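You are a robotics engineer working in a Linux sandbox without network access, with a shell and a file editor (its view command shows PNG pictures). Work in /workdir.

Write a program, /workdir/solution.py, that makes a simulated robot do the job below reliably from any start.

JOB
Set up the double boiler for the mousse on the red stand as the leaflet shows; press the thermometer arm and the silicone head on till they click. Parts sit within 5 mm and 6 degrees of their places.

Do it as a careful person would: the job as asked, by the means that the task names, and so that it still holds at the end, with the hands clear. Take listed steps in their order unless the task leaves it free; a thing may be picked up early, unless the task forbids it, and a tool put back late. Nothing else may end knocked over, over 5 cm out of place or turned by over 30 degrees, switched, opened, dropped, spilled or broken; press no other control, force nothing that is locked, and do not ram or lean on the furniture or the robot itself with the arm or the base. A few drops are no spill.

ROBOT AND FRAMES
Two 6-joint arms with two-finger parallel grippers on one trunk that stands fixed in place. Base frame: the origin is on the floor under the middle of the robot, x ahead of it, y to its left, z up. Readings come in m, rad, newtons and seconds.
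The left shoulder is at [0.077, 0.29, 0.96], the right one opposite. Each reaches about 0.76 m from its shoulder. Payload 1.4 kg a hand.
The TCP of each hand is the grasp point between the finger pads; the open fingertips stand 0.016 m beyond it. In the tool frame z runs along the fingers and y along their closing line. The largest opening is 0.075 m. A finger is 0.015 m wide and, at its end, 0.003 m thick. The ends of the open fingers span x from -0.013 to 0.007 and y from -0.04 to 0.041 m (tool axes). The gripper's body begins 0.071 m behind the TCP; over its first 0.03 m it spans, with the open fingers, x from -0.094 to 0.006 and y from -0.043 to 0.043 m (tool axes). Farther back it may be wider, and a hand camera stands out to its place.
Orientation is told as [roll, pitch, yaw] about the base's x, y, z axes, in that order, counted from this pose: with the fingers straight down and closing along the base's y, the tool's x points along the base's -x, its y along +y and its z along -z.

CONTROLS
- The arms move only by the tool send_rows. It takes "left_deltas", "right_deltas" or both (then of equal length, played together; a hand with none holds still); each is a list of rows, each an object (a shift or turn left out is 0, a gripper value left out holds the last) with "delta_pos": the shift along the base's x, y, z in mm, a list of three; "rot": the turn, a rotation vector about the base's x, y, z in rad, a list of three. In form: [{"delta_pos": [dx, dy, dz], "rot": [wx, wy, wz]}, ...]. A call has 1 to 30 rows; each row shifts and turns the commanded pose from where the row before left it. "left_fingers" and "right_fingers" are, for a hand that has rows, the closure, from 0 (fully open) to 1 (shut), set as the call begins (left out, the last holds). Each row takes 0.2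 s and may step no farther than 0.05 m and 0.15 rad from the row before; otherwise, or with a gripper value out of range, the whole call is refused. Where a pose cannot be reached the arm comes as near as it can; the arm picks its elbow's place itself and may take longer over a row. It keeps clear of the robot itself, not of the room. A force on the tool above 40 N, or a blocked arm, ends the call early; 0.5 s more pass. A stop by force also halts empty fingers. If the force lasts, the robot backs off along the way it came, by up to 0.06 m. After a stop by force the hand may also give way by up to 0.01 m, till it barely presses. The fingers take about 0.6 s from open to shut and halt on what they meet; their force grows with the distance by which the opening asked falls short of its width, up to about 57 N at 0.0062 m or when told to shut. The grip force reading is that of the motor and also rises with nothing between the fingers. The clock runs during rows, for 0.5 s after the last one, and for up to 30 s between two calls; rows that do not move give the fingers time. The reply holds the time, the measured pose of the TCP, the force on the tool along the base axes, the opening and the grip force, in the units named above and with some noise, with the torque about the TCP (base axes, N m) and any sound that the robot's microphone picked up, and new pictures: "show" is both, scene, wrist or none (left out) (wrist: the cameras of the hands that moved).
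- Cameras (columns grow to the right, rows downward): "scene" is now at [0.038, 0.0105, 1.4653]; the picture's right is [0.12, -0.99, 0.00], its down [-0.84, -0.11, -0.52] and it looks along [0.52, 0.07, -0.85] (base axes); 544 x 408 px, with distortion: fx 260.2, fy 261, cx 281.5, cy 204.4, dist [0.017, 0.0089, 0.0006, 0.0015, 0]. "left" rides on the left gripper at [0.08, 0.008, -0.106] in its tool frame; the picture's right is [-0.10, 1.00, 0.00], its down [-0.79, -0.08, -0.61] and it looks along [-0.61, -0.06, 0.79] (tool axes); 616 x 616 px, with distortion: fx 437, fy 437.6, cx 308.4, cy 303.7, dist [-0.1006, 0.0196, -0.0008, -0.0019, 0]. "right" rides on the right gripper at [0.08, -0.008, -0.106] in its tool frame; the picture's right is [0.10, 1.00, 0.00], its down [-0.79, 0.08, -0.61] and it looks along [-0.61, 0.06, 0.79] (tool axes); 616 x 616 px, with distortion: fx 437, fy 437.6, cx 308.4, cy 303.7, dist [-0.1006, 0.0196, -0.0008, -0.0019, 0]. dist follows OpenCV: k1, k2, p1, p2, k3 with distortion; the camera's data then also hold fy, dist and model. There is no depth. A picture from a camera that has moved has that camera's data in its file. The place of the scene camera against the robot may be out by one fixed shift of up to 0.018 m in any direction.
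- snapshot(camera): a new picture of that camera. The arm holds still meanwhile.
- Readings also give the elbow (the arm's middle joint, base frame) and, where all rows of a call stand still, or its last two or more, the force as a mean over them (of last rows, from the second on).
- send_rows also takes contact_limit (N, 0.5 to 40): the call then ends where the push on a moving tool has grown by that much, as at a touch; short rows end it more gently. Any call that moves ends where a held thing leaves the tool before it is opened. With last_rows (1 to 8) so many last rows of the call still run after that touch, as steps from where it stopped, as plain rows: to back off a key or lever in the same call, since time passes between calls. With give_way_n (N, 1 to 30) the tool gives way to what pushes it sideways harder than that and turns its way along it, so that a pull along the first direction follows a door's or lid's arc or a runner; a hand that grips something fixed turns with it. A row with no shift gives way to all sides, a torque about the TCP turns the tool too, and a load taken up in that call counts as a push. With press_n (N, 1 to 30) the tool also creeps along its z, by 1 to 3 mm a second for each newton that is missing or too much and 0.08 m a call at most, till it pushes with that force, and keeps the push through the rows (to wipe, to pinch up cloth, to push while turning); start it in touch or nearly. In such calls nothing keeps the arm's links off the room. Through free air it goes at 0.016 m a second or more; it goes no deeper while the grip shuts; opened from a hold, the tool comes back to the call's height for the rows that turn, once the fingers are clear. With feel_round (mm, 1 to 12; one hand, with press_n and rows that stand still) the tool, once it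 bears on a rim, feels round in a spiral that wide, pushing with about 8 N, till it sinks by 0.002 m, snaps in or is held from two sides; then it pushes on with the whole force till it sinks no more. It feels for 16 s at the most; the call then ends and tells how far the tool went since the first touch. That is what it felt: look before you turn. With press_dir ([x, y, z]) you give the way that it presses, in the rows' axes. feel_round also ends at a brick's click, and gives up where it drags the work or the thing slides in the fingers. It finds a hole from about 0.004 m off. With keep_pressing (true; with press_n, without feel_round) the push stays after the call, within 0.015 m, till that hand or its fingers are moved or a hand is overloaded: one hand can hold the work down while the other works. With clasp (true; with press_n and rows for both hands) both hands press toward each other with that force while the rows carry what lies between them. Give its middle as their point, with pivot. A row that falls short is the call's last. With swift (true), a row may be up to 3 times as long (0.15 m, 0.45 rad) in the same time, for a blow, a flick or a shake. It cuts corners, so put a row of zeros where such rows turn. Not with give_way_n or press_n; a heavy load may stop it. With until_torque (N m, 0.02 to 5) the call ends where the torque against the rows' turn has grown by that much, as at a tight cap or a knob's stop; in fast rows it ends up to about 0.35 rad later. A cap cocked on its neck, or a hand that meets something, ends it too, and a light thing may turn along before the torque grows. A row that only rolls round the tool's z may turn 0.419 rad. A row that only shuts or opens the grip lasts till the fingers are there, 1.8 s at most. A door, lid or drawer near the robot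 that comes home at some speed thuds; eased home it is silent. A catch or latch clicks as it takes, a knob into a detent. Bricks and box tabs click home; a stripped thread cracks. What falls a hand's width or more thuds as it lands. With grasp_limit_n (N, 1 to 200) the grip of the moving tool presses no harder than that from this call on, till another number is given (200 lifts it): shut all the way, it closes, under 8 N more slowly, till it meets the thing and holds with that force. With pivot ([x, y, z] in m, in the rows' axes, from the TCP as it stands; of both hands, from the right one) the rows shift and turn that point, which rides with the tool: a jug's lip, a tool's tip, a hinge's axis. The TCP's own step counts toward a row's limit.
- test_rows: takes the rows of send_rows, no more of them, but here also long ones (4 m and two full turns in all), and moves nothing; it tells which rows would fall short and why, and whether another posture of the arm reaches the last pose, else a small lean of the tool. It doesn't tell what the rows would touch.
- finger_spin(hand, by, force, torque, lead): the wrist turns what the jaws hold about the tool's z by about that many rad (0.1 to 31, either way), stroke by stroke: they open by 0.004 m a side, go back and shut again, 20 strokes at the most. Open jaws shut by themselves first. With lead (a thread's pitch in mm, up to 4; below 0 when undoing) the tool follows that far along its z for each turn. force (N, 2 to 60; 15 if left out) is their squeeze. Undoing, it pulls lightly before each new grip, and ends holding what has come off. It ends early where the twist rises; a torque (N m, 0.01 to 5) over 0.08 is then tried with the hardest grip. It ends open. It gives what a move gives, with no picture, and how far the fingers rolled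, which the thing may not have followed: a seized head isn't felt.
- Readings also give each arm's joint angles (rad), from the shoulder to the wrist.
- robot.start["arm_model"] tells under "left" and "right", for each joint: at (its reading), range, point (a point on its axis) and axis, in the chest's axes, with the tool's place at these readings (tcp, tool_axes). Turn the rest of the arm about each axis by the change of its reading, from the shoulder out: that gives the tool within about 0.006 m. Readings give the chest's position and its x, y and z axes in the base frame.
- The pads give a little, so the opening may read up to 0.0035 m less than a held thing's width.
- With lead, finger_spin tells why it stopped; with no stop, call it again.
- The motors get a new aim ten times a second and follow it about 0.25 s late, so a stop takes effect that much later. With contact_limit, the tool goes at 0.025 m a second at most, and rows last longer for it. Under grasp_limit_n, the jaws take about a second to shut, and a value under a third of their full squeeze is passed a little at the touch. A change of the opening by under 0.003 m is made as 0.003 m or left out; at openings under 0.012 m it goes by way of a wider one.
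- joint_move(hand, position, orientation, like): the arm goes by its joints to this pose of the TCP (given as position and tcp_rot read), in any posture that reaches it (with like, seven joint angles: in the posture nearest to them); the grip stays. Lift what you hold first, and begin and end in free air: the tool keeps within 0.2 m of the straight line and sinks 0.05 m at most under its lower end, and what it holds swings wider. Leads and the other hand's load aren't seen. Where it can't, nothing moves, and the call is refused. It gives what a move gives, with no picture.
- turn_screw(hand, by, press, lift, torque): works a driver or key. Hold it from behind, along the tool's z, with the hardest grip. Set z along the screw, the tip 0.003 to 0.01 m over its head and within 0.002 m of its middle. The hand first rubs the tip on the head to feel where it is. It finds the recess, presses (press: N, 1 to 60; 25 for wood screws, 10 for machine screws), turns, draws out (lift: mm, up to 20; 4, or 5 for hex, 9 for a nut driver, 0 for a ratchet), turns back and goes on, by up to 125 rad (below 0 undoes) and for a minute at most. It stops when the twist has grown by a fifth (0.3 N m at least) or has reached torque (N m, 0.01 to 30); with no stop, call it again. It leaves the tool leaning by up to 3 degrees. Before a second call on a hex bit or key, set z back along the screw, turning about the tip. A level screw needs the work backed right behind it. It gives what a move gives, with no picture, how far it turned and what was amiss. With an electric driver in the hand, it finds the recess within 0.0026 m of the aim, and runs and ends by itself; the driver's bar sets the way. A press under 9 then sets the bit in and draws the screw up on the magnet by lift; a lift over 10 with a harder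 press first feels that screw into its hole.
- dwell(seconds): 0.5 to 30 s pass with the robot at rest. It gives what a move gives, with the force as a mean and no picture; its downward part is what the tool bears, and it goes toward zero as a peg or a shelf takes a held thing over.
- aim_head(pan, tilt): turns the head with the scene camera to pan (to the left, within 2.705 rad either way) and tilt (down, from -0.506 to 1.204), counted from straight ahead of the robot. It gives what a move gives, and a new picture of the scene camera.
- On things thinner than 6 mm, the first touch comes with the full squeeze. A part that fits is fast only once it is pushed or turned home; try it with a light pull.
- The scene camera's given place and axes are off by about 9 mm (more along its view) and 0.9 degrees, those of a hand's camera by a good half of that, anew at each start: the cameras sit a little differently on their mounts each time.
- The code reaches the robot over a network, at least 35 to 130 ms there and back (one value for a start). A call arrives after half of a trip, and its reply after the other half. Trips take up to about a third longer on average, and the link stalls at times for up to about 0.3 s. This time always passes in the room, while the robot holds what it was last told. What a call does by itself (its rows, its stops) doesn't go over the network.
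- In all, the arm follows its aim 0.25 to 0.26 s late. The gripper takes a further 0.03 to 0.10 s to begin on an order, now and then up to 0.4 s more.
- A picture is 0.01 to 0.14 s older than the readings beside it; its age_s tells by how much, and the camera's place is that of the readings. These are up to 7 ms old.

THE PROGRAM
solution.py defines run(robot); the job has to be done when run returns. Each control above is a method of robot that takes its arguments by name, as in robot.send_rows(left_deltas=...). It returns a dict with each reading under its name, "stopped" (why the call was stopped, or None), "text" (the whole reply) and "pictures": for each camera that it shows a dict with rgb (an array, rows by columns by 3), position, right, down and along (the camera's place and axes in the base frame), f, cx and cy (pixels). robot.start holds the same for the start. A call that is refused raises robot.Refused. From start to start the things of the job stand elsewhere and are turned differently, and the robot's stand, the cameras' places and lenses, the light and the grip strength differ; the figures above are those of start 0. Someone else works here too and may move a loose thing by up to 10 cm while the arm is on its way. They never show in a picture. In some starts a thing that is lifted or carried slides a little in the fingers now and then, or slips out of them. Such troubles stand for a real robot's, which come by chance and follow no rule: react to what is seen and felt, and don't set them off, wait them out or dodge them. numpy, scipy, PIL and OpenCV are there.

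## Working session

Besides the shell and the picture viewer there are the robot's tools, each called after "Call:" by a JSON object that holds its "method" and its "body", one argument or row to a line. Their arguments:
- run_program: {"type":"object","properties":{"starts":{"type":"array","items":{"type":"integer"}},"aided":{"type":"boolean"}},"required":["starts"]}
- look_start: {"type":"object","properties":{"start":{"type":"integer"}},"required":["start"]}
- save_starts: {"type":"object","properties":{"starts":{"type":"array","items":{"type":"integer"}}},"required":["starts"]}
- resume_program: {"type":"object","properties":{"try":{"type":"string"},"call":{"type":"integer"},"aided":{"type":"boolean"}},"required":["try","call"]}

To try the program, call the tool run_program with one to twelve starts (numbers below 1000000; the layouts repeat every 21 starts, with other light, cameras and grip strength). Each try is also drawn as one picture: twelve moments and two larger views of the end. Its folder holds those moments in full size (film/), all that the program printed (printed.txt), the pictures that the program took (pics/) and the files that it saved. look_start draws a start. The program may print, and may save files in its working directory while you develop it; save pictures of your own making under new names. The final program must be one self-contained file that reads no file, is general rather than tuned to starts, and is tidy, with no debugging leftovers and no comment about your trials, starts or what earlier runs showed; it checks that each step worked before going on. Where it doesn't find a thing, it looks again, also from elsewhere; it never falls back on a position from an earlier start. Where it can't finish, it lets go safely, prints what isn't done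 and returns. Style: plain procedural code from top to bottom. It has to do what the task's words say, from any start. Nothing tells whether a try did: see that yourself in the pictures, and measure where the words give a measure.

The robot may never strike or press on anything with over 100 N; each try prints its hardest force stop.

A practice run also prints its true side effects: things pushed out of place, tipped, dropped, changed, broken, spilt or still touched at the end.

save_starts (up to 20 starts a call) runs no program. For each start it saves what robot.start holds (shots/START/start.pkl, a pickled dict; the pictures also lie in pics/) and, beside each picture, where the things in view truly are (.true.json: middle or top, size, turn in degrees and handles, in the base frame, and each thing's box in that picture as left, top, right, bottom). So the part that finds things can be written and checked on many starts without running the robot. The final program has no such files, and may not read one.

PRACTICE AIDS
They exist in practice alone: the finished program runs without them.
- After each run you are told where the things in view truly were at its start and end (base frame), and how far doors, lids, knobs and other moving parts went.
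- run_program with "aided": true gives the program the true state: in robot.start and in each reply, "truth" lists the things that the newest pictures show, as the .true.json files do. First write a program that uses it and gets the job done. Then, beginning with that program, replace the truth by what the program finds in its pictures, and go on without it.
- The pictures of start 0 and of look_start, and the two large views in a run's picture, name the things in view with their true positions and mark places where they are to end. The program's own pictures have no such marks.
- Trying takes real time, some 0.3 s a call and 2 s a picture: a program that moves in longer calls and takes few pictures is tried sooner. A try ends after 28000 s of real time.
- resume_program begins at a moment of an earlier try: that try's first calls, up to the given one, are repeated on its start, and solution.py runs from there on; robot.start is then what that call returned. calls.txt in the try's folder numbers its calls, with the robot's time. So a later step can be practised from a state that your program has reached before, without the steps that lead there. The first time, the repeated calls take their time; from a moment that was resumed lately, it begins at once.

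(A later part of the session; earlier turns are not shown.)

Call:
{"method": "run_program", "body": {
  "starts": [149,147,153,151,130,134],
  "aided": true
}}

```text
start 149: the program ran to its end; ended at 919 s after 401 calls; force stops 0; side effects: none; picture: runs/042_start149/film.png
truly, at the start (base frame, m): pot stand middle [0.472, -0.023, 0.821], turned -91.0 degrees; small steel pot middle [0.321, 0.339, 0.776], turned 77.0 degrees; small glass bowl middle [0.719, 0.347, 0.773], turned -140.0 degrees; chocolate chunk middle [0.32, -0.16, 0.748], turned -144.0 degrees; chocolate chunk middle [0.31, 0.037, 0.756], turned -100.0 degrees; chocolate chunk middle [0.289, -0.047, 0.753], turned 15.0 degrees; yolk cup middle [0.307, 0.159, 0.761], turned 128.0 degrees; beech spatula middle [0.417, -0.402, 0.763], turned -91.0 degrees; spatula handle middle [0.422, -0.342, 0.764], turned -91.0 degrees; dial thermometer middle [0.466, -0.252, 0.755], turned 140.0 degrees; silicone head middle [0.357, -0.27, 0.765], turned -91.0 degrees; thermometer arm middle [0.661, -0.327, 0.747], turned -137.0 degrees; chocolate platter middle [0.321, -0.009, 0.744], turned -79.0 degrees; utensil rest middle [0.428, -0.334, 0.793], turned -91.0 degrees; double boiler leaflet middle [0.733, -0.028, 0.873], turned -91.0 degrees
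truly, at the end (base frame, m): pot stand middle [0.472, -0.023, 0.821], turned -91.0 degrees; small steel pot middle [0.473, 0.062, 0.784], turned -91.0 degrees; small glass bowl middle [0.474, 0.062, 0.815], turned -122.0 degrees; chocolate chunk middle [0.452, 0.049, 0.795], turned -60.0 degrees; chocolate chunk middle [0.473, 0.084, 0.795], turned -91.0 degrees; chocolate chunk middle [0.492, 0.049, 0.795], turned 149.0 degrees; yolk cup middle [0.43, -0.12, 0.769], turned 106.0 degrees; beech spatula middle [0.523, -0.089, 0.863], turned -88.0 degrees; spatula handle middle [0.522, -0.155, 0.837], turned -91.0 degrees; dial thermometer middle [0.471, 0.026, 0.867], turned -178.0 degrees; silicone head middle [0.522, -0.155, 0.936], turned -89.0 degrees; thermometer arm middle [0.471, -0.011, 0.897], turned -90.0 degrees; door lever middle [0.139, 0.522, 1.021], turned to -0.0 degrees (shut 0.0, open 40.0); utensil rest middle [0.428, -0.334, 0.793], turned -91.0 degrees
truly, parts that move: door lever turns from 0 (shut) to 40 (open) degrees: -0 at the start, -0 to -0 on the way, -0 at the end
TEST LEAN 1
lean [-0.6  0.2] False
lean [-0.6  0.2] False
The double boiler is set up.

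start 147: the program ran to its end; ended at 1055 s after 527 calls; force stops 0; side effects: none; picture: runs/042_start147/film.png
truly, at the start (base frame, m): pot stand middle [0.584, 0.036, 0.821], turned -89.0 degrees; small steel pot middle [0.444, 0.349, 0.776], turned 135.0 degrees; small glass bowl middle [0.71, 0.372, 0.773], turned -86.0 degrees; chocolate chunk middle [0.367, -0.037, 0.748], turned -179.0 degrees; chocolate chunk middle [0.378, 0.022, 0.752], turned 34.0 degrees; chocolate chunk middle [0.422, -0.107, 0.752], turned -161.0 degrees; yolk cup middle [0.424, 0.135, 0.761], turned -91.0 degrees; beech spatula middle [0.545, -0.397, 0.763], turned -94.0 degrees; spatula handle middle [0.553, -0.337, 0.764], turned -94.0 degrees; dial thermometer middle [0.603, -0.191, 0.758], turned -176.0 degrees; silicone head middle [0.492, -0.262, 0.765], turned -94.0 degrees; thermometer arm middle [0.413, -0.154, 0.747], turned -180.0 degrees; chocolate platter middle [0.423, 0.0, 0.744], turned -90.0 degrees; door lever middle [0.239, 0.522, 1.021], turned to -0.0 degrees (shut 0.0, open 40.0); utensil rest middle [0.56, -0.329, 0.793], turned -94.0 degrees
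truly, at the end (base frame, m): pot stand middle [0.584, 0.036, 0.821], turned -89.0 degrees; small steel pot middle [0.581, 0.119, 0.784], turned 87.0 degrees; small glass bowl middle [0.583, 0.119, 0.815], turned -93.0 degrees; chocolate chunk middle [0.604, 0.107, 0.795], turned 148.0 degrees; chocolate chunk middle [0.561, 0.108, 0.795], turned -60.0 degrees; chocolate chunk middle [0.58, 0.143, 0.795], turned -90.0 degrees; yolk cup middle [0.543, -0.062, 0.769], turned -114.0 degrees; beech spatula middle [0.637, -0.03, 0.863], turned -87.0 degrees; spatula handle middle [0.638, -0.096, 0.837], turned -87.0 degrees; dial thermometer middle [0.583, 0.083, 0.867], turned -170.0 degrees; silicone head middle [0.637, -0.096, 0.936], turned -87.0 degrees; thermometer arm middle [0.584, 0.047, 0.897], turned -90.0 degrees; door lever middle [0.239, 0.522, 1.021], turned to -0.0 degrees (shut 0.0, open 40.0); utensil rest middle [0.56, -0.329, 0.793], turned -94.0 degrees
truly, parts that move: door lever turns from 0 (shut) to 40 (open) degrees: -0 at the start, -0 to -0 on the way, -0 at the end
TEST LEAN 1
lean [-5.8  0.3] True
lean [-0.3 -0.3] False
lean [-0.3 -0.2] False
The double boiler is set up.

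start 153: the program ran to its end; ended at 1160 s after 563 calls; force stops 0; side effects: none; picture: runs/042_start153/film.png
truly, at the start (base frame, m): pot stand middle [0.603, 0.102, 0.821], turned -92.0 degrees; small steel pot middle [0.44, 0.44, 0.776], turned 33.0 degrees; small glass bowl middle [0.694, 0.436, 0.773], turned -5.0 degrees; chocolate chunk middle [0.471, 0.248, 0.748], turned 3.0 degrees; chocolate chunk middle [0.388, -0.028, 0.748], turned -142.0 degrees; chocolate chunk middle [0.407, 0.142, 0.756], turned 172.0 degrees; yolk cup middle [0.405, 0.28, 0.761], turned -171.0 degrees; beech spatula middle [0.508, -0.284, 0.763], turned -90.0 degrees; spatula handle middle [0.512, -0.227, 0.764], turned -92.0 degrees; dial thermometer middle [0.531, -0.198, 0.808], turned 10.0 degrees; silicone head middle [0.446, -0.153, 0.765], turned -90.0 degrees; thermometer arm middle [0.741, -0.298, 0.747], turned -150.0 degrees; chocolate platter middle [0.431, 0.108, 0.744], turned -80.0 degrees; door lever middle [0.239, 0.622, 1.021], turned to -0.0 degrees (shut 0.0, open 40.0); utensil rest middle [0.518, -0.216, 0.793], turned -90.0 degrees
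truly, at the end (base frame, m): pot stand middle [0.603, 0.102, 0.821], turned -92.0 degrees; small steel pot middle [0.604, 0.184, 0.784], turned -92.0 degrees; small glass bowl middle [0.603, 0.184, 0.815], turned -10.0 degrees; chocolate chunk middle [0.633, 0.172, 0.795], turned -31.0 degrees; chocolate chunk middle [0.605, 0.208, 0.795], turned -92.0 degrees; chocolate chunk middle [0.582, 0.174, 0.795], turned -59.0 degrees; yolk cup middle [0.558, 0.005, 0.769], turned -123.0 degrees; beech spatula middle [0.508, -0.284, 0.763], turned -90.0 degrees; spatula handle middle [0.512, -0.227, 0.764], turned -92.0 degrees; dial thermometer middle [0.531, -0.198, 0.808], turned 10.0 degrees; silicone head middle [0.446, -0.153, 0.765], turned -90.0 degrees; thermometer arm middle [0.609, 0.191, 0.814], turned 85.0 degrees; door lever middle [0.239, 0.622, 1.021], turned to -0.0 degrees (shut 0.0, open 40.0); utensil rest middle [0.518, -0.216, 0.793], turned -90.0 degrees
truly, parts that move: door lever turns from 0 (shut) to 40 (open) degrees: -0 at the start, -0 to -0 on the way, -0 at the end
the thermometer arm is not where it was
the thermometer arm is not to be seen
the thermometer arm is not to be seen
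the thermometer arm is not to be seen
the thermometer arm could not be put in its place
Not done: chunk 1, thermometer arm, thermometer, spatula handle, silicone head, beech spatula

start 151: the program ran to its end; ended at 1081 s after 528 calls; force stops 0; side effects: none; picture: runs/042_start151/film.png
truly, at the start (base frame, m): pot stand middle [0.48, 0.068, 0.821], turned -90.0 degrees; small steel pot middle [0.369, 0.451, 0.776], turned -39.0 degrees; small glass bowl middle [0.597, 0.413, 0.773], turned -6.0 degrees; chocolate chunk middle [0.351, -0.096, 0.748], turned 89.0 degrees; chocolate chunk middle [0.348, 0.219, 0.748], turned 3.0 degrees; chocolate chunk middle [0.321, 0.174, 0.756], turned -87.0 degrees; yolk cup middle [0.313, 0.281, 0.761], turned -93.0 degrees; beech spatula middle [0.514, -0.312, 0.763], turned -91.0 degrees; spatula handle middle [0.501, -0.254, 0.764], turned -108.0 degrees; dial thermometer middle [0.66, -0.206, 0.755], turned -74.0 degrees; silicone head middle [0.455, -0.179, 0.765], turned -91.0 degrees; thermometer arm middle [0.552, -0.182, 0.755], turned 179.0 degrees; chocolate platter middle [0.323, 0.1, 0.744], turned -90.0 degrees; utensil rest middle [0.526, -0.244, 0.793], turned -91.0 degrees; double boiler leaflet middle [0.721, 0.097, 0.873], turned -92.0 degrees
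truly, at the end (base frame, m): pot stand middle [0.48, 0.068, 0.821], turned -90.0 degrees; small steel pot middle [0.48, 0.152, 0.784], turned -92.0 degrees; small glass bowl middle [0.481, 0.151, 0.815], turned -17.0 degrees; chocolate chunk middle [0.462, 0.14, 0.795], turned -150.0 degrees; chocolate chunk middle [0.48, 0.175, 0.795], turned -1.0 degrees; chocolate chunk middle [0.502, 0.14, 0.795], turned -31.0 degrees; yolk cup middle [0.439, -0.029, 0.769], turned -166.0 degrees; beech spatula middle [0.534, 0.0, 0.863], turned -89.0 degrees; spatula handle middle [0.532, -0.064, 0.837], turned -88.0 degrees; dial thermometer middle [0.481, 0.116, 0.867], turned 12.0 degrees; silicone head middle [0.531, -0.064, 0.936], turned -88.0 degrees; thermometer arm middle [0.48, 0.08, 0.897], turned -90.0 degrees; door lever middle [0.139, 0.622, 1.021], turned to -0.0 degrees (shut 0.0, open 40.0); utensil rest middle [0.526, -0.244, 0.793], turned -91.0 degrees
truly, parts that move: door lever turns from 0 (shut) to 40 (open) degrees: -0 at the start, -0 to -0 on the way, -0 at the end
the fingers did not get hold of the silicone head
TEST LEAN -1
lean [-3.8 -0.2] True
lean [-2.3  0.2] False
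lean [-2.3  0.2] False
The double boiler is set up.

start 130: the program ran to its end; ended at 1189 s after 575 calls; force stops 0; side effects: none; picture: runs/042_start130/film.png
truly, at the start (base frame, m): pot stand middle [0.48, 0.068, 0.821], turned -90.0 degrees; small steel pot middle [0.369, 0.451, 0.776], turned -39.0 degrees; small glass bowl middle [0.597, 0.413, 0.773], turned -6.0 degrees; chocolate chunk middle [0.351, -0.096, 0.748], turned 89.0 degrees; chocolate chunk middle [0.348, 0.219, 0.748], turned 3.0 degrees; chocolate chunk middle [0.321, 0.174, 0.756], turned -87.0 degrees; yolk cup middle [0.313, 0.281, 0.761], turned -93.0 degrees; beech spatula middle [0.514, -0.312, 0.763], turned -91.0 degrees; spatula handle middle [0.501, -0.254, 0.764], turned -108.0 degrees; dial thermometer middle [0.66, -0.206, 0.755], turned -74.0 degrees; silicone head middle [0.455, -0.179, 0.765], turned -91.0 degrees; thermometer arm middle [0.552, -0.182, 0.755], turned 179.0 degrees; chocolate platter middle [0.323, 0.1, 0.744], turned -90.0 degrees; utensil rest middle [0.526, -0.244, 0.793], turned -91.0 degrees; double boiler leaflet middle [0.721, 0.097, 0.873], turned -92.0 degrees
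truly, at the end (base frame, m): pot stand middle [0.48, 0.068, 0.821], turned -90.0 degrees; small steel pot middle [0.482, 0.15, 0.784], turned -92.0 degrees; small glass bowl middle [0.481, 0.151, 0.815], turned -21.0 degrees; chocolate chunk middle [0.501, 0.138, 0.795], turned 148.0 degrees; chocolate chunk middle [0.482, 0.175, 0.795], turned 179.0 degrees; chocolate chunk middle [0.46, 0.139, 0.795], turned 30.0 degrees; yolk cup middle [0.439, -0.029, 0.769], turned -158.0 degrees; beech spatula middle [0.532, 0.001, 0.863], turned -88.0 degrees; spatula handle middle [0.531, -0.065, 0.837], turned -90.0 degrees; dial thermometer middle [0.481, 0.116, 0.867], turned 78.0 degrees; silicone head middle [0.531, -0.065, 0.936], turned -89.0 degrees; thermometer arm middle [0.48, 0.08, 0.897], turned -90.0 degrees; door lever middle [0.139, 0.622, 1.021], turned to -0.0 degrees (shut 0.0, open 40.0); utensil rest middle [0.529, -0.25, 0.793], turned -90.0 degrees
truly, parts that move: door lever turns from 0 (shut) to 40 (open) degrees: -0 at the start, -0 to -0 on the way, -0 at the end
the thermometer lies differently
the thermometer lies differently
the fingers did not get hold of the thermometer
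the thermometer lies differently
the thermometer lies differently
the thermometer is not where it was
TEST LEAN 1
lean [-0.4 -0.9] False
the beech spatula slipped out of the fingers
lean [-0.4 -0.9] False
The double boiler is set up.

start 134: the program ran to its end; ended at 886 s after 407 calls; force stops 0; side effects: none; picture: runs/042_start134/film.png
truly, at the start (base frame, m): pot stand middle [0.472, -0.018, 0.821], turned -92.0 degrees; small steel pot middle [0.388, 0.315, 0.776], turned -93.0 degrees; small glass bowl middle [0.665, 0.294, 0.773], turned 87.0 degrees; chocolate chunk middle [0.272, 0.29, 0.748], turned -11.0 degrees; chocolate chunk middle [0.336, -0.21, 0.748], turned 138.0 degrees; chocolate chunk middle [0.324, -0.149, 0.748], turned 14.0 degrees; yolk cup middle [0.29, 0.131, 0.761], turned -75.0 degrees; beech spatula middle [0.396, -0.471, 0.763], turned -92.0 degrees; spatula handle middle [0.403, -0.412, 0.764], turned -92.0 degrees; dial thermometer middle [0.542, -0.341, 0.755], turned 85.0 degrees; silicone head middle [0.34, -0.338, 0.765], turned -92.0 degrees; thermometer arm middle [0.438, -0.342, 0.755], turned 178.0 degrees; chocolate platter middle [0.316, -0.017, 0.744], turned -98.0 degrees; utensil rest middle [0.409, -0.404, 0.793], turned -92.0 degrees; door lever middle [0.139, 0.472, 1.021], turned to -0.0 degrees (shut 0.0, open 40.0); double boiler leaflet middle [0.691, -0.054, 0.873], turned -88.0 degrees
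truly, at the end (base frame, m): pot stand middle [0.472, -0.018, 0.821], turned -92.0 degrees; small steel pot middle [0.473, 0.066, 0.784], turned 88.0 degrees; small glass bowl middle [0.472, 0.066, 0.815], turned 100.0 degrees; chocolate chunk middle [0.453, 0.053, 0.795], turned -61.0 degrees; chocolate chunk middle [0.494, 0.052, 0.795], turned 147.0 degrees; chocolate chunk middle [0.477, 0.087, 0.795], turned -2.0 degrees; yolk cup middle [0.429, -0.114, 0.769], turned -106.0 degrees; beech spatula middle [0.52, -0.087, 0.863], turned -90.0 degrees; spatula handle middle [0.52, -0.151, 0.837], turned -94.0 degrees; dial thermometer middle [0.473, 0.03, 0.867], turned -113.0 degrees; silicone head middle [0.52, -0.151, 0.936], turned -94.0 degrees; thermometer arm middle [0.472, -0.007, 0.897], turned -92.0 degrees; door lever middle [0.139, 0.472, 1.021], turned to -0.0 degrees (shut 0.0, open 40.0); utensil rest middle [0.409, -0.404, 0.793], turned -92.0 degrees
truly, parts that move: door lever turns from 0 (shut) to 40 (open) degrees: -0 at the start, -0 to -0 on the way, -0 at the end
TEST LEAN -1
lean [-8.1 -0.1] True
lean [-1.   1.2] False
lean [-1.   1.2] False
The double boiler is set up.
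```

```bash
cd /workdir/dev; W=210 ./tr.sh 42_153 0 999 "MOVE thermometer arm|PLACED|SETBACK|REPLY|AGAIN|REGRIP|FOUND thermometer arm" | tail -32; cat tr.sh
```

```text
[230 p88] MOVE th arm right gap 0 grip [0 1 7.] from [693 -337 776.] STOP [438 -96 740.] q [-8 69 46 27 64 -28.]
[238 p89] MOVE th arm left gap 13 grip [0 75.3 7 ] from [440 -95 742.] q [29 54 83 17 52 -53.]
[250 p93] MOVE th arm left gap 0 grip [0 75.3 7 ] from [446 -102 772.] STOP [484 -79 740.] q [29 50 83 22 51 -53.]
[258 p94] MOVE th arm left gap 12 grip [0 75.3 7 ] from [484 -80 741.] q [48 42 111 -14 111 23.]
[269 p98] MOVE th arm left gap 0 grip [0 75.3 7 ] from [500 -68 773.] STOP [477 -97 740.] q [47 37 110 -8 109 21.]
[277 p99] MOVE th arm left gap 11 grip [0 75.3 7 ] from [477 -97 740.] q [41 43 112 -20 92 2.]
[290 p103] MOVE th arm left gap 0 grip [0 75.3 7 ] from [490 -92 777.] STOP [506 -100 740.] q [40 37 111 -12 90 0.]
[298 p104] MOVE th arm left gap 11 grip [0 75.3 7 ] from [507 -100 740.] q [41 46 105 -16 97 7.]
[309 p108] MOVE th arm left gap 0 grip [0 75.3 7 ] from [522 -93 774.] STOP [507 -104 740.] q [42 41 104 -9 97 7.]
[317 p109] MOVE th arm left gap 11 grip [0 75.3 7 ] from [508 -104 741.] q [42 46 104 -15 98 8.]
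[328 p113] MOVE th arm left gap 0 grip [0 75.3 7 ] from [522 -95 773.] STOP [452 -96 740.] q [42 42 103 -8 97 8.]
[336 p114] MOVE th arm left gap 12 grip [0 75.3 7 ] from [453 -97 741.] q [37 42 113 -19 78 -12.]
[346 p118] MOVE th arm left gap 0 grip [0 75.3 7 ] from [472 -94 775.] STOP [480 -72 740.] q [37 37 111 -11 78 -12.]
[354 p119] MOVE th arm left gap 12 grip [0 75.3 7 ] from [481 -73 742.] q [55 48 97 9 128 52.]
[366 p123] MOVE th arm left gap 0 grip [0 75.3 7 ] from [491 -52 773.] STOP [481 -82 740.] q [54 43 96 13 127 51.]
[374 p124] MOVE th arm left gap 11 grip [0 75.3 7 ] from [481 -83 741.] q [46 42 113 -18 106 17.]
[386 p128] MOVE th arm left gap 0 grip [0 75.3 7 ] from [497 -69 773.] STOP [512 -106 740.] q [45 36 113 -12 104 15.]
[394 p129] MOVE th arm left gap 11 grip [0 75.3 7 ] from [512 -107 741.] q [49 49 96 -4 116 30.]
[406 p133] MOVE th arm left gap 0 grip [0 75.3 7 ] from [509 -111 772.] q [49 44 96 1 114 27.]
[431 p143] PLACED th arm [-1.9 5.6 -7.2 1.9 0.9 0.8] MISSED
[431 p143] AGAIN th arm
[433 p144] AGAIN done th arm [1.1 -1 1.7] [-0.8 4.7 -5.6 2.7 1.1 0.7]
[433 p144] REGRIP
[433 p144] MOVE th arm right gap 11 grip [0 22 7.] from [599 66 882.] q [47 68 77 -54 125 -87.]
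[436 p145] SETBACK the th arm is not where it was
[437 p145] AGAIN th arm
[479 p166] SETBACK the th arm is not to be seen
[479 p166] AGAIN th arm
[520 p186] SETBACK the th arm is not to be seen
[520 p186] AGAIN th arm
[561 p206] SETBACK the th arm is not to be seen
[561 p206] SETBACK the th arm could not be put in its place
#!/bin/bash
# tr.sh RUN_START [from-call] [to-call] [all] : trace, without sightings unless "all"
f=$(printf "/workdir/runs/%03d_start%s/trace.txt" ${1%_*} ${1#*_})
awk -v a=${2:-0} -v b=${3:-99999} '{n=substr($1,2)+0; if(n>=a&&n<=b)print}' $f | if [ "$4" = all ]; then cat; elif [ -n "$4" ]; then grep -E "$4"; else grep -v "see \|settle"; fi | sed 's/  */ /g;s/\[ /[/g;s/\. /  /g;s/ t[0-9]* / /;s/  */ /g;s/thermometer/th/;s/spatula/sp/' | cut -c1-${W:-170}
```

```bash
cd /workdir/dev; W=200 ./tr.sh 42_153 394 438 all | grep -v "see .* \(rest\|platter\|leaflet\|utensil\)"; sed -n 277,372p ../src/50_plan.py
```

```text
[394 p129] MOVE th arm left gap 11 grip [0 75.3 7 ] from [512 -107 741.] q [49 49 96 -4 116 30.]
[396 p130] see l130 stand m0.73 w0.71 s0 sh0.43 [0.2 0.2 0.2] [-0 -0.1 0.1]
[396 p130] see l130 stand m0.75 w0.72 s1 sh0.43 wide [-0.4 0 0.4] [0.1 -0.1 0.5]
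[396 p130] see l130 th arm m0.89 w0.81 s1 sh1.00 wide [-1.1 -1.8 -1.1] [0.4 0.4 -2.3]
[396 p130] see l130 th arm m0.89 w0.80 s0 sh1.00 wide [0.4 -0.2 -0.1] [-0.1 0 -0.1]
[396 p130] see l130 th arm m0.65 w0.58 s1 sh1.00 wide [2.3 -1.9 -0.1] [-0.8 -0.8 -1.3]
[396 p130] see l130 th arm m0.65 w0.57 s0 sh1.00 wide [2.6 -0.5 -1 ] [0.2 -0.1 -0.6]
[396 p130] see l130 th arm m0.85 w0.76 s1 sh1.00 wide [-0.6 -1.9 -1.3] [-0.3 0.4 2.4]
[396 p130] see l130 th arm m0.87 w0.77 s0 sh1.00 wide [1 -0.4 -0.4] [0.1 -0 0.3]
[396 p130] see l130 th arm m0.90 w0.83 s3 sh1.00 [-1.2 -1.5 -1.1] [0.4 0.2 -2.1]
[398 p131] see l131 stand m0.78 w0.75 s1 sh0.39 [-0.2 0.1 0 ] [0 -0.1 0 ]
[398 p131] see l131 stand m0.84 w0.84 s2 sh0.39 wide [-2.7 -0.5 0.7] [0.1 -0.2 0.6]
[398 p131] see l131 th arm m0.90 w0.82 s0 sh1.00 wide [-0.5 -0.6 -0.2] [0.1 0.1 -0.5]
[398 p131] see l131 th arm m0.90 w0.82 s0 sh1.00 wide [-0 0 0.] [0 -0 -0.]
[398 p131] see l131 th arm m0.71 w0.65 s1 sh1.00 wide [3.5 -3.1 -0.3] [-0.2 -0.4 -0.1]
[398 p131] see l131 th arm m0.68 w0.60 s0 sh1.00 wide [1.2 -0.3 -0.4] [0.2 0 -0.2]
[398 p131] see l131 th arm m0.85 w0.75 s0 sh1.00 wide [0 -0.8 -0.3] [0.1 -0.1 0.6]
[398 p131] see l131 th arm m0.85 w0.75 s0 sh1.00 wide [0.1 -0 -0 ] [-0 -0 0.]
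[398 p131] see l131 th arm m0.89 w0.82 s1 sh1.00 [-0.5 -0.3 -0.2] [0.1 0 -0.3]
[399 p131] settle True n1 [1 -1.6 1.3] bias [4.8 -3.4 -6.1 2.9 6.6 3.2]
[402 p131] settle True n2 [0.4 -0.8 1.2] bias [3.2 -2.5 -4.5 4.1 6.8 4.5]
[403 p131] fingers left 0 -> 19.5 59.6
[405 p132] see l132 stand m0.79 w0.72 s0 sh0.33 [0.1 0.2 0.2] [0 -0 0.]
[405 p132] see l132 stand m0.77 w0.74 s0 sh0.34 wide [-1 -0 0.4] [0.1 -0.1 0.5]
[405 p132] see l132 th arm m0.67 w0.55 s2 sh0.63 [-0.5 -2 -1.3] [1.7 0.5 -1.7]
[405 p132] see l132 th arm m0.68 w0.59 s0 sh0.59 wide [0.6 -2.5 1 ] [-0.1 0.3 -1.9]
[406 p133] see s133 stand m0.90 w0.86 s0 sh0.36 [0.1 -0 0.1] [0 -0 0.]
[406 p133] MOVE th arm left gap 0 grip [0 75.3 7 ] from [509 -111 772.] q [49 44 96 1 114 27.]
[409 p135] see l135 stand m0.72 w0.66 s0 sh0.41 [-0.7 0.1 -0.5] [0 0.1 -0 ]
[409 p135] see l135 stand m0.72 w0.64 s0 sh0.41 wide [-0.6 0.5 -0.4] [-0 0.1 -0 ]
[409 p135] see r134 stand m0.91 w0.88 s1 sh0.33 [0.2 -0.8 -0.1] [-0 0 0.]
[409 p135] see l135 th arm m0.62 w0.49 s0 sh0.65 [0.2 -0.4 -0.2] [0.1 0.1 -0 ]
[409 p135] see l135 th arm m0.71 w0.60 s0 sh0.63 wide [0.9 -1.1 -1.2] [0.7 0.7 0.3]
[409 p135] see r134 th arm m0.30 w0.28 s0 sh0.84 [0 -0.1 0.2] [-0 0.1 0 ]
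[409 p135] see r134 th arm m0.71 w0.58 s5 sh0.87 wide [5.3 -4.5 8.4] [-6.2 0.4 3 ]
[409 p135] see l135 th arm m0.54 w0.50 s1 sh0.39 [0.4 0.3 -0.3] [-0.1 -0.1 0.5]
[412 p135] settle True n3 [-0.1 -0.7 0.2] bias [1.7 -3.4 -6.5 0.2 1.5 4 ]
[414 p137] see l137 stand m0.74 w0.70 s1 sh0.43 [-0.6 -0.2 -0.2] [-0 0 -0.]
[414 p137] see l137 stand m0.75 w0.69 s0 sh0.43 wide [-0.7 -0 -0.2] [0 -0 0.]
[414 p137] see r136 stand m0.89 w0.86 s0 sh0.41 [0.2 0.5 -0 ] [0 -0.1 0 ]
[414 p137] see l137 th arm m0.56 w0.52 s1 sh0.39 [0.4 0.3 -0.2] [-0.1 -0.1 0.4]
[414 p137] see l137 th arm m0.67 w0.56 s1 sh0.39 wide [1.5 2.8 -2.6] [2.1 -0.9 1.7]
[414 p137] see r136 th arm m0.43 w0.27 s0 sh0.94 [-0 0.2 0.3] [0 -0 0.1]
[414 p137] see r136 th arm m0.51 w0.28 s0 sh0.94 wide [-0.6 0.6 0.4] [0.4 -0.2 -0.2]
[414 p137] see l137 th arm m0.56 w0.52 s0 sh0.40 [0 0 -0.1] [-0 -0.1 0.1]
[417 p137] settle True n3 [0.2 -0.3 1.2] bias [1.6 -0.3 -4.5 1.1 3.4 5.5]
[418 p139] see l139 stand m0.74 w0.69 s2 sh0.43 [-0.8 -0.6 -0 ] [-0.1 0.1 -0.1]
[418 p139] see l139 stand m0.75 w0.69 s0 sh0.43 wide [-0.7 -0.7 0 ] [-0 0 -0.1]
[418 p139] see r138 stand m0.88 w0.82 s0 sh0.42 [-0.3 0.2 -0.2] [0 0 0.]
[418 p139] see l139 th arm m0.56 w0.52 s0 sh0.40 [0 -0 -0.1] [0 -0 0.]
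[418 p139] see l139 th arm m0.75 w0.66 s2 sh0.55 wide [3.4 2.3 -7.7] [5.8 0.2 2.8]
[418 p139] see r138 th arm m0.41 w0.32 s0 sh0.91 [-0.1 0.4 0.3] [-0.2 0 0.1]
[418 p139] see r138 th arm m0.50 w0.24 s1 sh0.91 wide [-0.5 -0.6 6.8] [-4.7 -1.5 -0.2]
[418 p139] see l139 th arm m0.77 w0.67 s0 sh0.47 [0 0.3 -0.1] [0.1 -0.1 0.1]
[423 p139] settle True n5 [-0.4 0.6 -0.8] bias [4.6 -3.7 -7.7 -2.1 -0.7 9.2]
[424 p141] see l141 stand m0.75 w0.66 s0 sh0.41 [-0.2 0.3 -0.2] [0.1 0 0 ]
[424 p141] see l141 stand m0.77 w0.66 s0 sh0.41 wide [-0.4 0.5 -0.2] [0 0 0.1]
[424 p141] see r140 stand m0.88 w0.85 s1 sh0.41 [0.4 0.4 0 ] [0 -0.1 0 ]
[424 p141] see l141 th arm m0.76 w0.62 s0 sh0.47 [0 0.1 -0.1] [0.1 -0 0.1]
[424 p141] see l141 th arm m0.74 w0.67 s0 sh0.47 wide [0.1 0.7 -0.4] [0.4 -0 0.2]
[424 p141] see r140 th arm m0.47 w0.32 s0 sh0.94 [0.1 0 -0.1] [0.1 0 0.1]
[424 p141] see r140 th arm m0.52 w0.30 s0 sh0.92 wide [-0.5 -0.1 4.4] [-3.3 -1 -0.4]
[424 p141] see l141 th arm m0.76 w0.61 s0 sh0.48 [0 0.1 -0 ] [0.1 -0 0.1]
[425 p141] sink to 3 push 3: [0.9 0.1 4.6 -0 -0.2 0 ] F [9.5, 0.1, 0.9]
[427 p141] sink to 0 push 3: [-1.4 5.1 -7.4 1.6 0.8 0.7] F [5.7, 0.2, 0.0]
[429 p141] fingers left 47 -> 46.5 0.1
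[431 p143] see l143 stand m0.76 w0.63 s0 sh0.36 [-0 0.4 -0.2] [0 0 0.1]
[431 p143] see l143 stand m0.77 w0.63 s0 sh0.36 wide [-0.1 0.7 -0.2] [0 0 0.1]
[431 p143] see r142 stand m0.89 w0.87 s1 sh0.39 [-0.5 0.2 -0.2] [0 0 -0.]
[431 p143] see l143 th arm m0.40 w0.34 s5 sh0.94 [-0.5 -1 3.8] [1.6 0.2 0.5]
[431 p143] see l143 th arm m0.51 w0.41 s6 sh0.97 wide [-8.5 -2.8 1.4] [3.2 0.5 -6 ]
[431 p143] see r142 th arm m0.52 w0.49 s2 sh0.86 [2.3 -0.5 -1.4] [-0.6 0.1 -0.4]
[431 p143] see r142 th arm m0.51 w0.49 s1 sh0.82 wide [2.5 -2.4 -1.2] [-0.1 -0.5 0 ]
[431 p143] see l143 th arm m0.40 w0.34 s5 sh0.93 [-0.5 -1 3.8] [1.5 0.1 0.5]
[431 p143] PLACED th arm [-1.9 5.6 -7.2 1.9 0.9 0.8] MISSED
[431 p143] AGAIN th arm
[433 p144] see l144 stand m0.82 w0.78 s1 sh0.47 [-0.8 0.4 -0.3] [-0 0.1 0.1]
[433 p144] see l144 stand m0.82 w0.78 s0 sh0.47 wide [-0.9 0.5 -0.2] [-0 0.1 0.1]
[433 p144] see l144 th arm m0.58 w0.41 s1 sh0.93 [1 -0.8 1.3] [0.8 0.1 -0 ]
[433 p144] see l144 th arm m0.58 w0.40 s0 sh0.93 wide [1.3 -1.5 0.7] [0.5 0.1 -0.2]
[433 p144] AGAIN done th arm [1.1 -1 1.7] [-0.8 4.7 -5.6 2.7 1.1 0.7]
[433 p144] REGRIP
[433 p144] MOVE th arm right gap 11 grip [0 22 7.] from [599 66 882.] q [47 68 77 -54 125 -87.]
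[436 p145] see r145 stand m0.77 w0.76 s16 sh0.27 [-1 4.2 0.9] [0.5 0 0.3]
[436 p145] see r145 stand m0.89 w0.87 s7 sh0.27 wide [-2.5 3.3 1.4] [0.6 -0 -0.8]
[436 p145] see r145 th arm m0.28 w0.23 s0 sh0.88 [-0.1 -0.6 0.1] [-0.6 0 -0.2]
[436 p145] see r145 th arm m0.31 w0.22 s1 sh0.86 wide [-4.4 2.8 0.4] [-0.9 -0.5 -0.8]
[436 p145] SETBACK the th arm is not where it was
[437 p145] AGAIN th arm
def lying(kind, rest, yaw, x, y, floor=TABLE):
    """The frame of a thing that lies on a level floor with its middle over x, y."""
    R = rz(yaw) @ rest
    middle = R @ kind.middle
    return frame([x - middle[0], y - middle[1], floor - (kind.edges[:, :3] @ R[2]).min()], R)


def lies_as(thing, pose, rest):
    return (rest[2] @ alike(thing)[:, :3, :3] @ pose[2, :3]).max() > 0.97


def free_poses(w, thing, rest, proposed, count=300):
    """Poses in which a thing could be laid down: those proposed that are free, and more on bare table between the others."""
    others = gather(solids_of(w, [other for other in known(w) if other is not thing]))
    poses = [pose for pose in proposed
             if lies_as(thing, pose, rest) and distances(others, apply(pose, thing.kind.points)).min() > -0.003]
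    for _ in range(30 * count):
        pose = lying(thing.kind, rest, w.rng.uniform(-np.pi, np.pi), w.rng.uniform(0.25, 0.65), w.rng.uniform(-0.4, 0.45))
        points = apply(pose, thing.kind.points)
        inside = (points[:, :2] @ w.table[:, :2].T + w.table[:, 2]).max() < 0
        if inside and distances(others, points * [1, 1, 0] + TABLE * UP).min() > 0.01:
            poses.append(pose)
            if len(poses) == count:
                break
    return poses


def all_choices(thing, serves=None):
    return [(hand, i) for hand in SIDE for i, grip in enumerate(thing.kind.grips) if not serves or serves(thing, grip)]


def can_put(thing, grip):
    return grip.final


def can_press(thing, grip):
    return thing.kind.clicks and np.linalg.norm(grip.centre[:2]) < 0.025


def least_cost(ways):
    return min([way.cost for way in ways.values()], default=100)


def ways_to_pick(w, thing, later=False, serves=None):
    if thing.hand:
        return {(thing.hand, HELD): SimpleNamespace(cost=0, pose=pose_of(w, thing), gap=0)}
    rooms, pose, choices = work_rooms(w, thing, later)[0], pose_of(w, thing), all_choices(thing, serves)
    return holds(w, rooms, thing, pose, 0.015, choices) or holds(w, rooms, thing, pose, 0, choices, -0.004)


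def ways_to_put(w, thing, later=False, as_held=False):
    (rooms, goal), choices = work_rooms(w, thing, later), all_choices(thing, can_put)
    if as_held:
        choices = [(thing.hand, HELD)] if can_put(thing, w.arms[thing.hand].grip) else []
    return (holds(w, rooms, thing, goal, thing.kind.lead + 0.01, choices)
            or holds(w, rooms, thing, goal, thing.kind.lead, choices, -0.005))


def new_move(w, thing, choice, way, stop=None):
    return SimpleNamespace(hand=choice[0], grip=grip_of(w, thing, choice[1]), start=way.pose, gap=way.gap, stop=stop)


def choose_move(w, thing, early=False, planned=None):
    """Hand and grip with which to take a thing to its place if one grip serves, else to a stop on the way.

    An early move always ends at a stop. A thing that lies upside down is turned over stop by stop.
    """
    rooms, later = work_rooms(w, thing)[0], work_rooms(w, thing, early)[0]
    picks, puts = ways_to_pick(w, thing), ways_to_put(w, thing, early)
    if not thing.hand and not (picks and puts):
        raise Setback(f"no grip reaches the {thing.name}" + (" in its place" if picks else ""))
    choice, best = cheapest(picks, {} if early else ways_to_put(w, thing, as_held=True) if thing.hand else puts)
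    stop, detour = None, 3
    if best > detour + 3 + least_cost(picks) + least_cost(puts):
        for rank, rest in enumerate(thing.kind.stops):
            downs = -rest[2] @ alike(thing)[:, :3, :3]
            ranked = [[c for c in sorted(ways, key=lambda c: ways[c].cost)
                       if (downs @ grip_of(w, thing, c[1]).tool[:3, 2]).max() > 0.55] for ways in (picks, {} if rank else puts)]
            if not ranked[0] or best < 40 * rank:
                continue
            for pose in free_poses(w, thing, rest, [thing.first] + ([] if planned is None else [planned])):
                pose = raised(pose, overhang(w, thing))
                tried = [set(ways[:3] + [ways[i] for i in w.rng.permutation(len(ways))[:6]]) for ways in ranked]
                stops = holds(w, rooms, thing, pose, 0.015, tried[0])
                first, cost = cheapest(picks, stops)
                cost += 4 * np.linalg.norm(pose[:2, 3] - middle_of(w, thing)[:2])
                if cost + detour < best:
                    onward = cheapest(holds(w, later, thing, pose, 0.03, tried[1], 0.006), puts)[1]
                    cost += detour + min(onward, 40 * (rank + 1))
                    if cost < best:
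                        choice, best, stop = first, cost, stops[first].pose
    if choice is None:
        raise Setback(f"no way to bring the {thing.name} to its place")
    return new_move(w, thing, choice, picks[choice], stop)
```

```bash
cd /workdir/dev; python3 r.py 42_153 "[133,135,136,137,138,139,140,141,142,143,144,145]" 4 400 arm; sed -n 218,250p ../src/20_shapes.py
```

```text
        rests=[0, 90, -90], stops=[0, (75, 90), (75, -90)], mimics=[rz(np.pi), ry(np.pi)],
        clicks=True, lead=0.014, play=0.0007, press=3, colour=(-0.8, 0.02, -0.01))
    thermometer = kind(
        [lathe([(0.5, 0), (1.55, 2), (1.55, 94)], n=16, crease=1), lathe([(4.7, 94), (4.7, 104)], n=24),
         lathe([(19.4, 104), (19.4, 114)]), marking(lathe([(17.8, 113), (17.8, 114)]), UP, 0.245)],
        [drum(2, 0, 104), drum(19.4, 104, 114)],
        grips=sum([grips((0, 0, 109), Y, ry(a) @ -UP, 8, 38.8, pitches=[15]) for a in np.radians(range(0, 181, 6))], [])
        + sum([grips((0, 0, z), Y, ry(a) @ -UP, 3 + z / 12, 3, 5.5 - z / 50, pitches=[15], final=False)
               for z in (25, 45, 65, 85) for a in np.radians(range(60, 181, 10))], []),
        turns=36, rests=[80, 155, 180], stops=[80, 105], squeeze=30, lead=0.094, press=1)
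    handle = kind(
        [block([(5.7, 14, 0), (9, 19.8, 6), (9, 19.8, 148.5)]),
         block([(4, 12.1, 148.5), (4, 12.1, 172), (2.5, 8, 177)])],
        [box(9, 20, 0, 148.5), box(4, 12.7, 148, 177)],
        grips=flat_grips(9, [(138, 20, 0), (120, 20, 0.3), (100, 20, 1), (70, 20, 1), (45, 20, 1.5)])
        + edge_grips(9, 20, [135, 110, 80, 50]),
        turns=2, rests=[90, (90, 90)], stops=[90, (90, 50)], floor=0.02, lead=0.043, play=0.0007, press=4,
        mimics=[ry(np.pi)], colour=(0.58, 0.02, -0.01))
    head = kind(
        [block([(11, 39.7, 0), (11, 50, 5.1), (11, 50, 45.5), (5.1, 50, 67.8), (3.6, 39.8, 76)])], [box(11, 50, 0, 76)],
        grips=flat_grips(11, [(16, 50, 0.2), (26, 50, 0), (34, 50, 0), (42, 50, 0.2)]) + edge_grips(11, 50, [20, 35]),
        turns=2, rests=[90, (90, 90)], stops=[90, (90, 55)], floor=0.02, clicks=True, lead=0.028, play=0.0007, press=3,
        mimics=[ry(np.pi)], colour=(0.05, -0.02, 0.095))
    beech = kind(
        [block([(5.6, 17.5, 0), (6, 26, 6), (6, 26, 130)]),
         block([(6, 26, 130), (5.5, 44.5, 174), (5.5, 48.4, 222), (5.5, 37.5, 230)])],
        [box(6, 26, 0, 135), box(6, 38, 135, 160), box(6, 47, 160, 230)],
        grips=flat_grips(6, [(198, 46.5, 0), (184, 45.3, 0), (118, 26, 0), (90, 26, 0.5), (60, 26, 1.5)]),
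        turns=2, rests=[90], stops=[90], floor=0.02, squeeze=28, lead=0.043, play=0.0007, press=4, snug=0.053,
        colour=(0.3, 0.16, -0.27))
    return {"stand": stand, "leaflet": leaflet_kind(), "rest": rest, "platter": platter, "pot": pot, "bowl": bowl, "cup": cup,
            "beech spatula": beech, "spatula handle": handle, "silicone head": head, "thermometer arm": arm,
            "chunk 1": chunk, "chunk 2": chunk, "chunk 3": chunk, "thermometer": thermometer}
```

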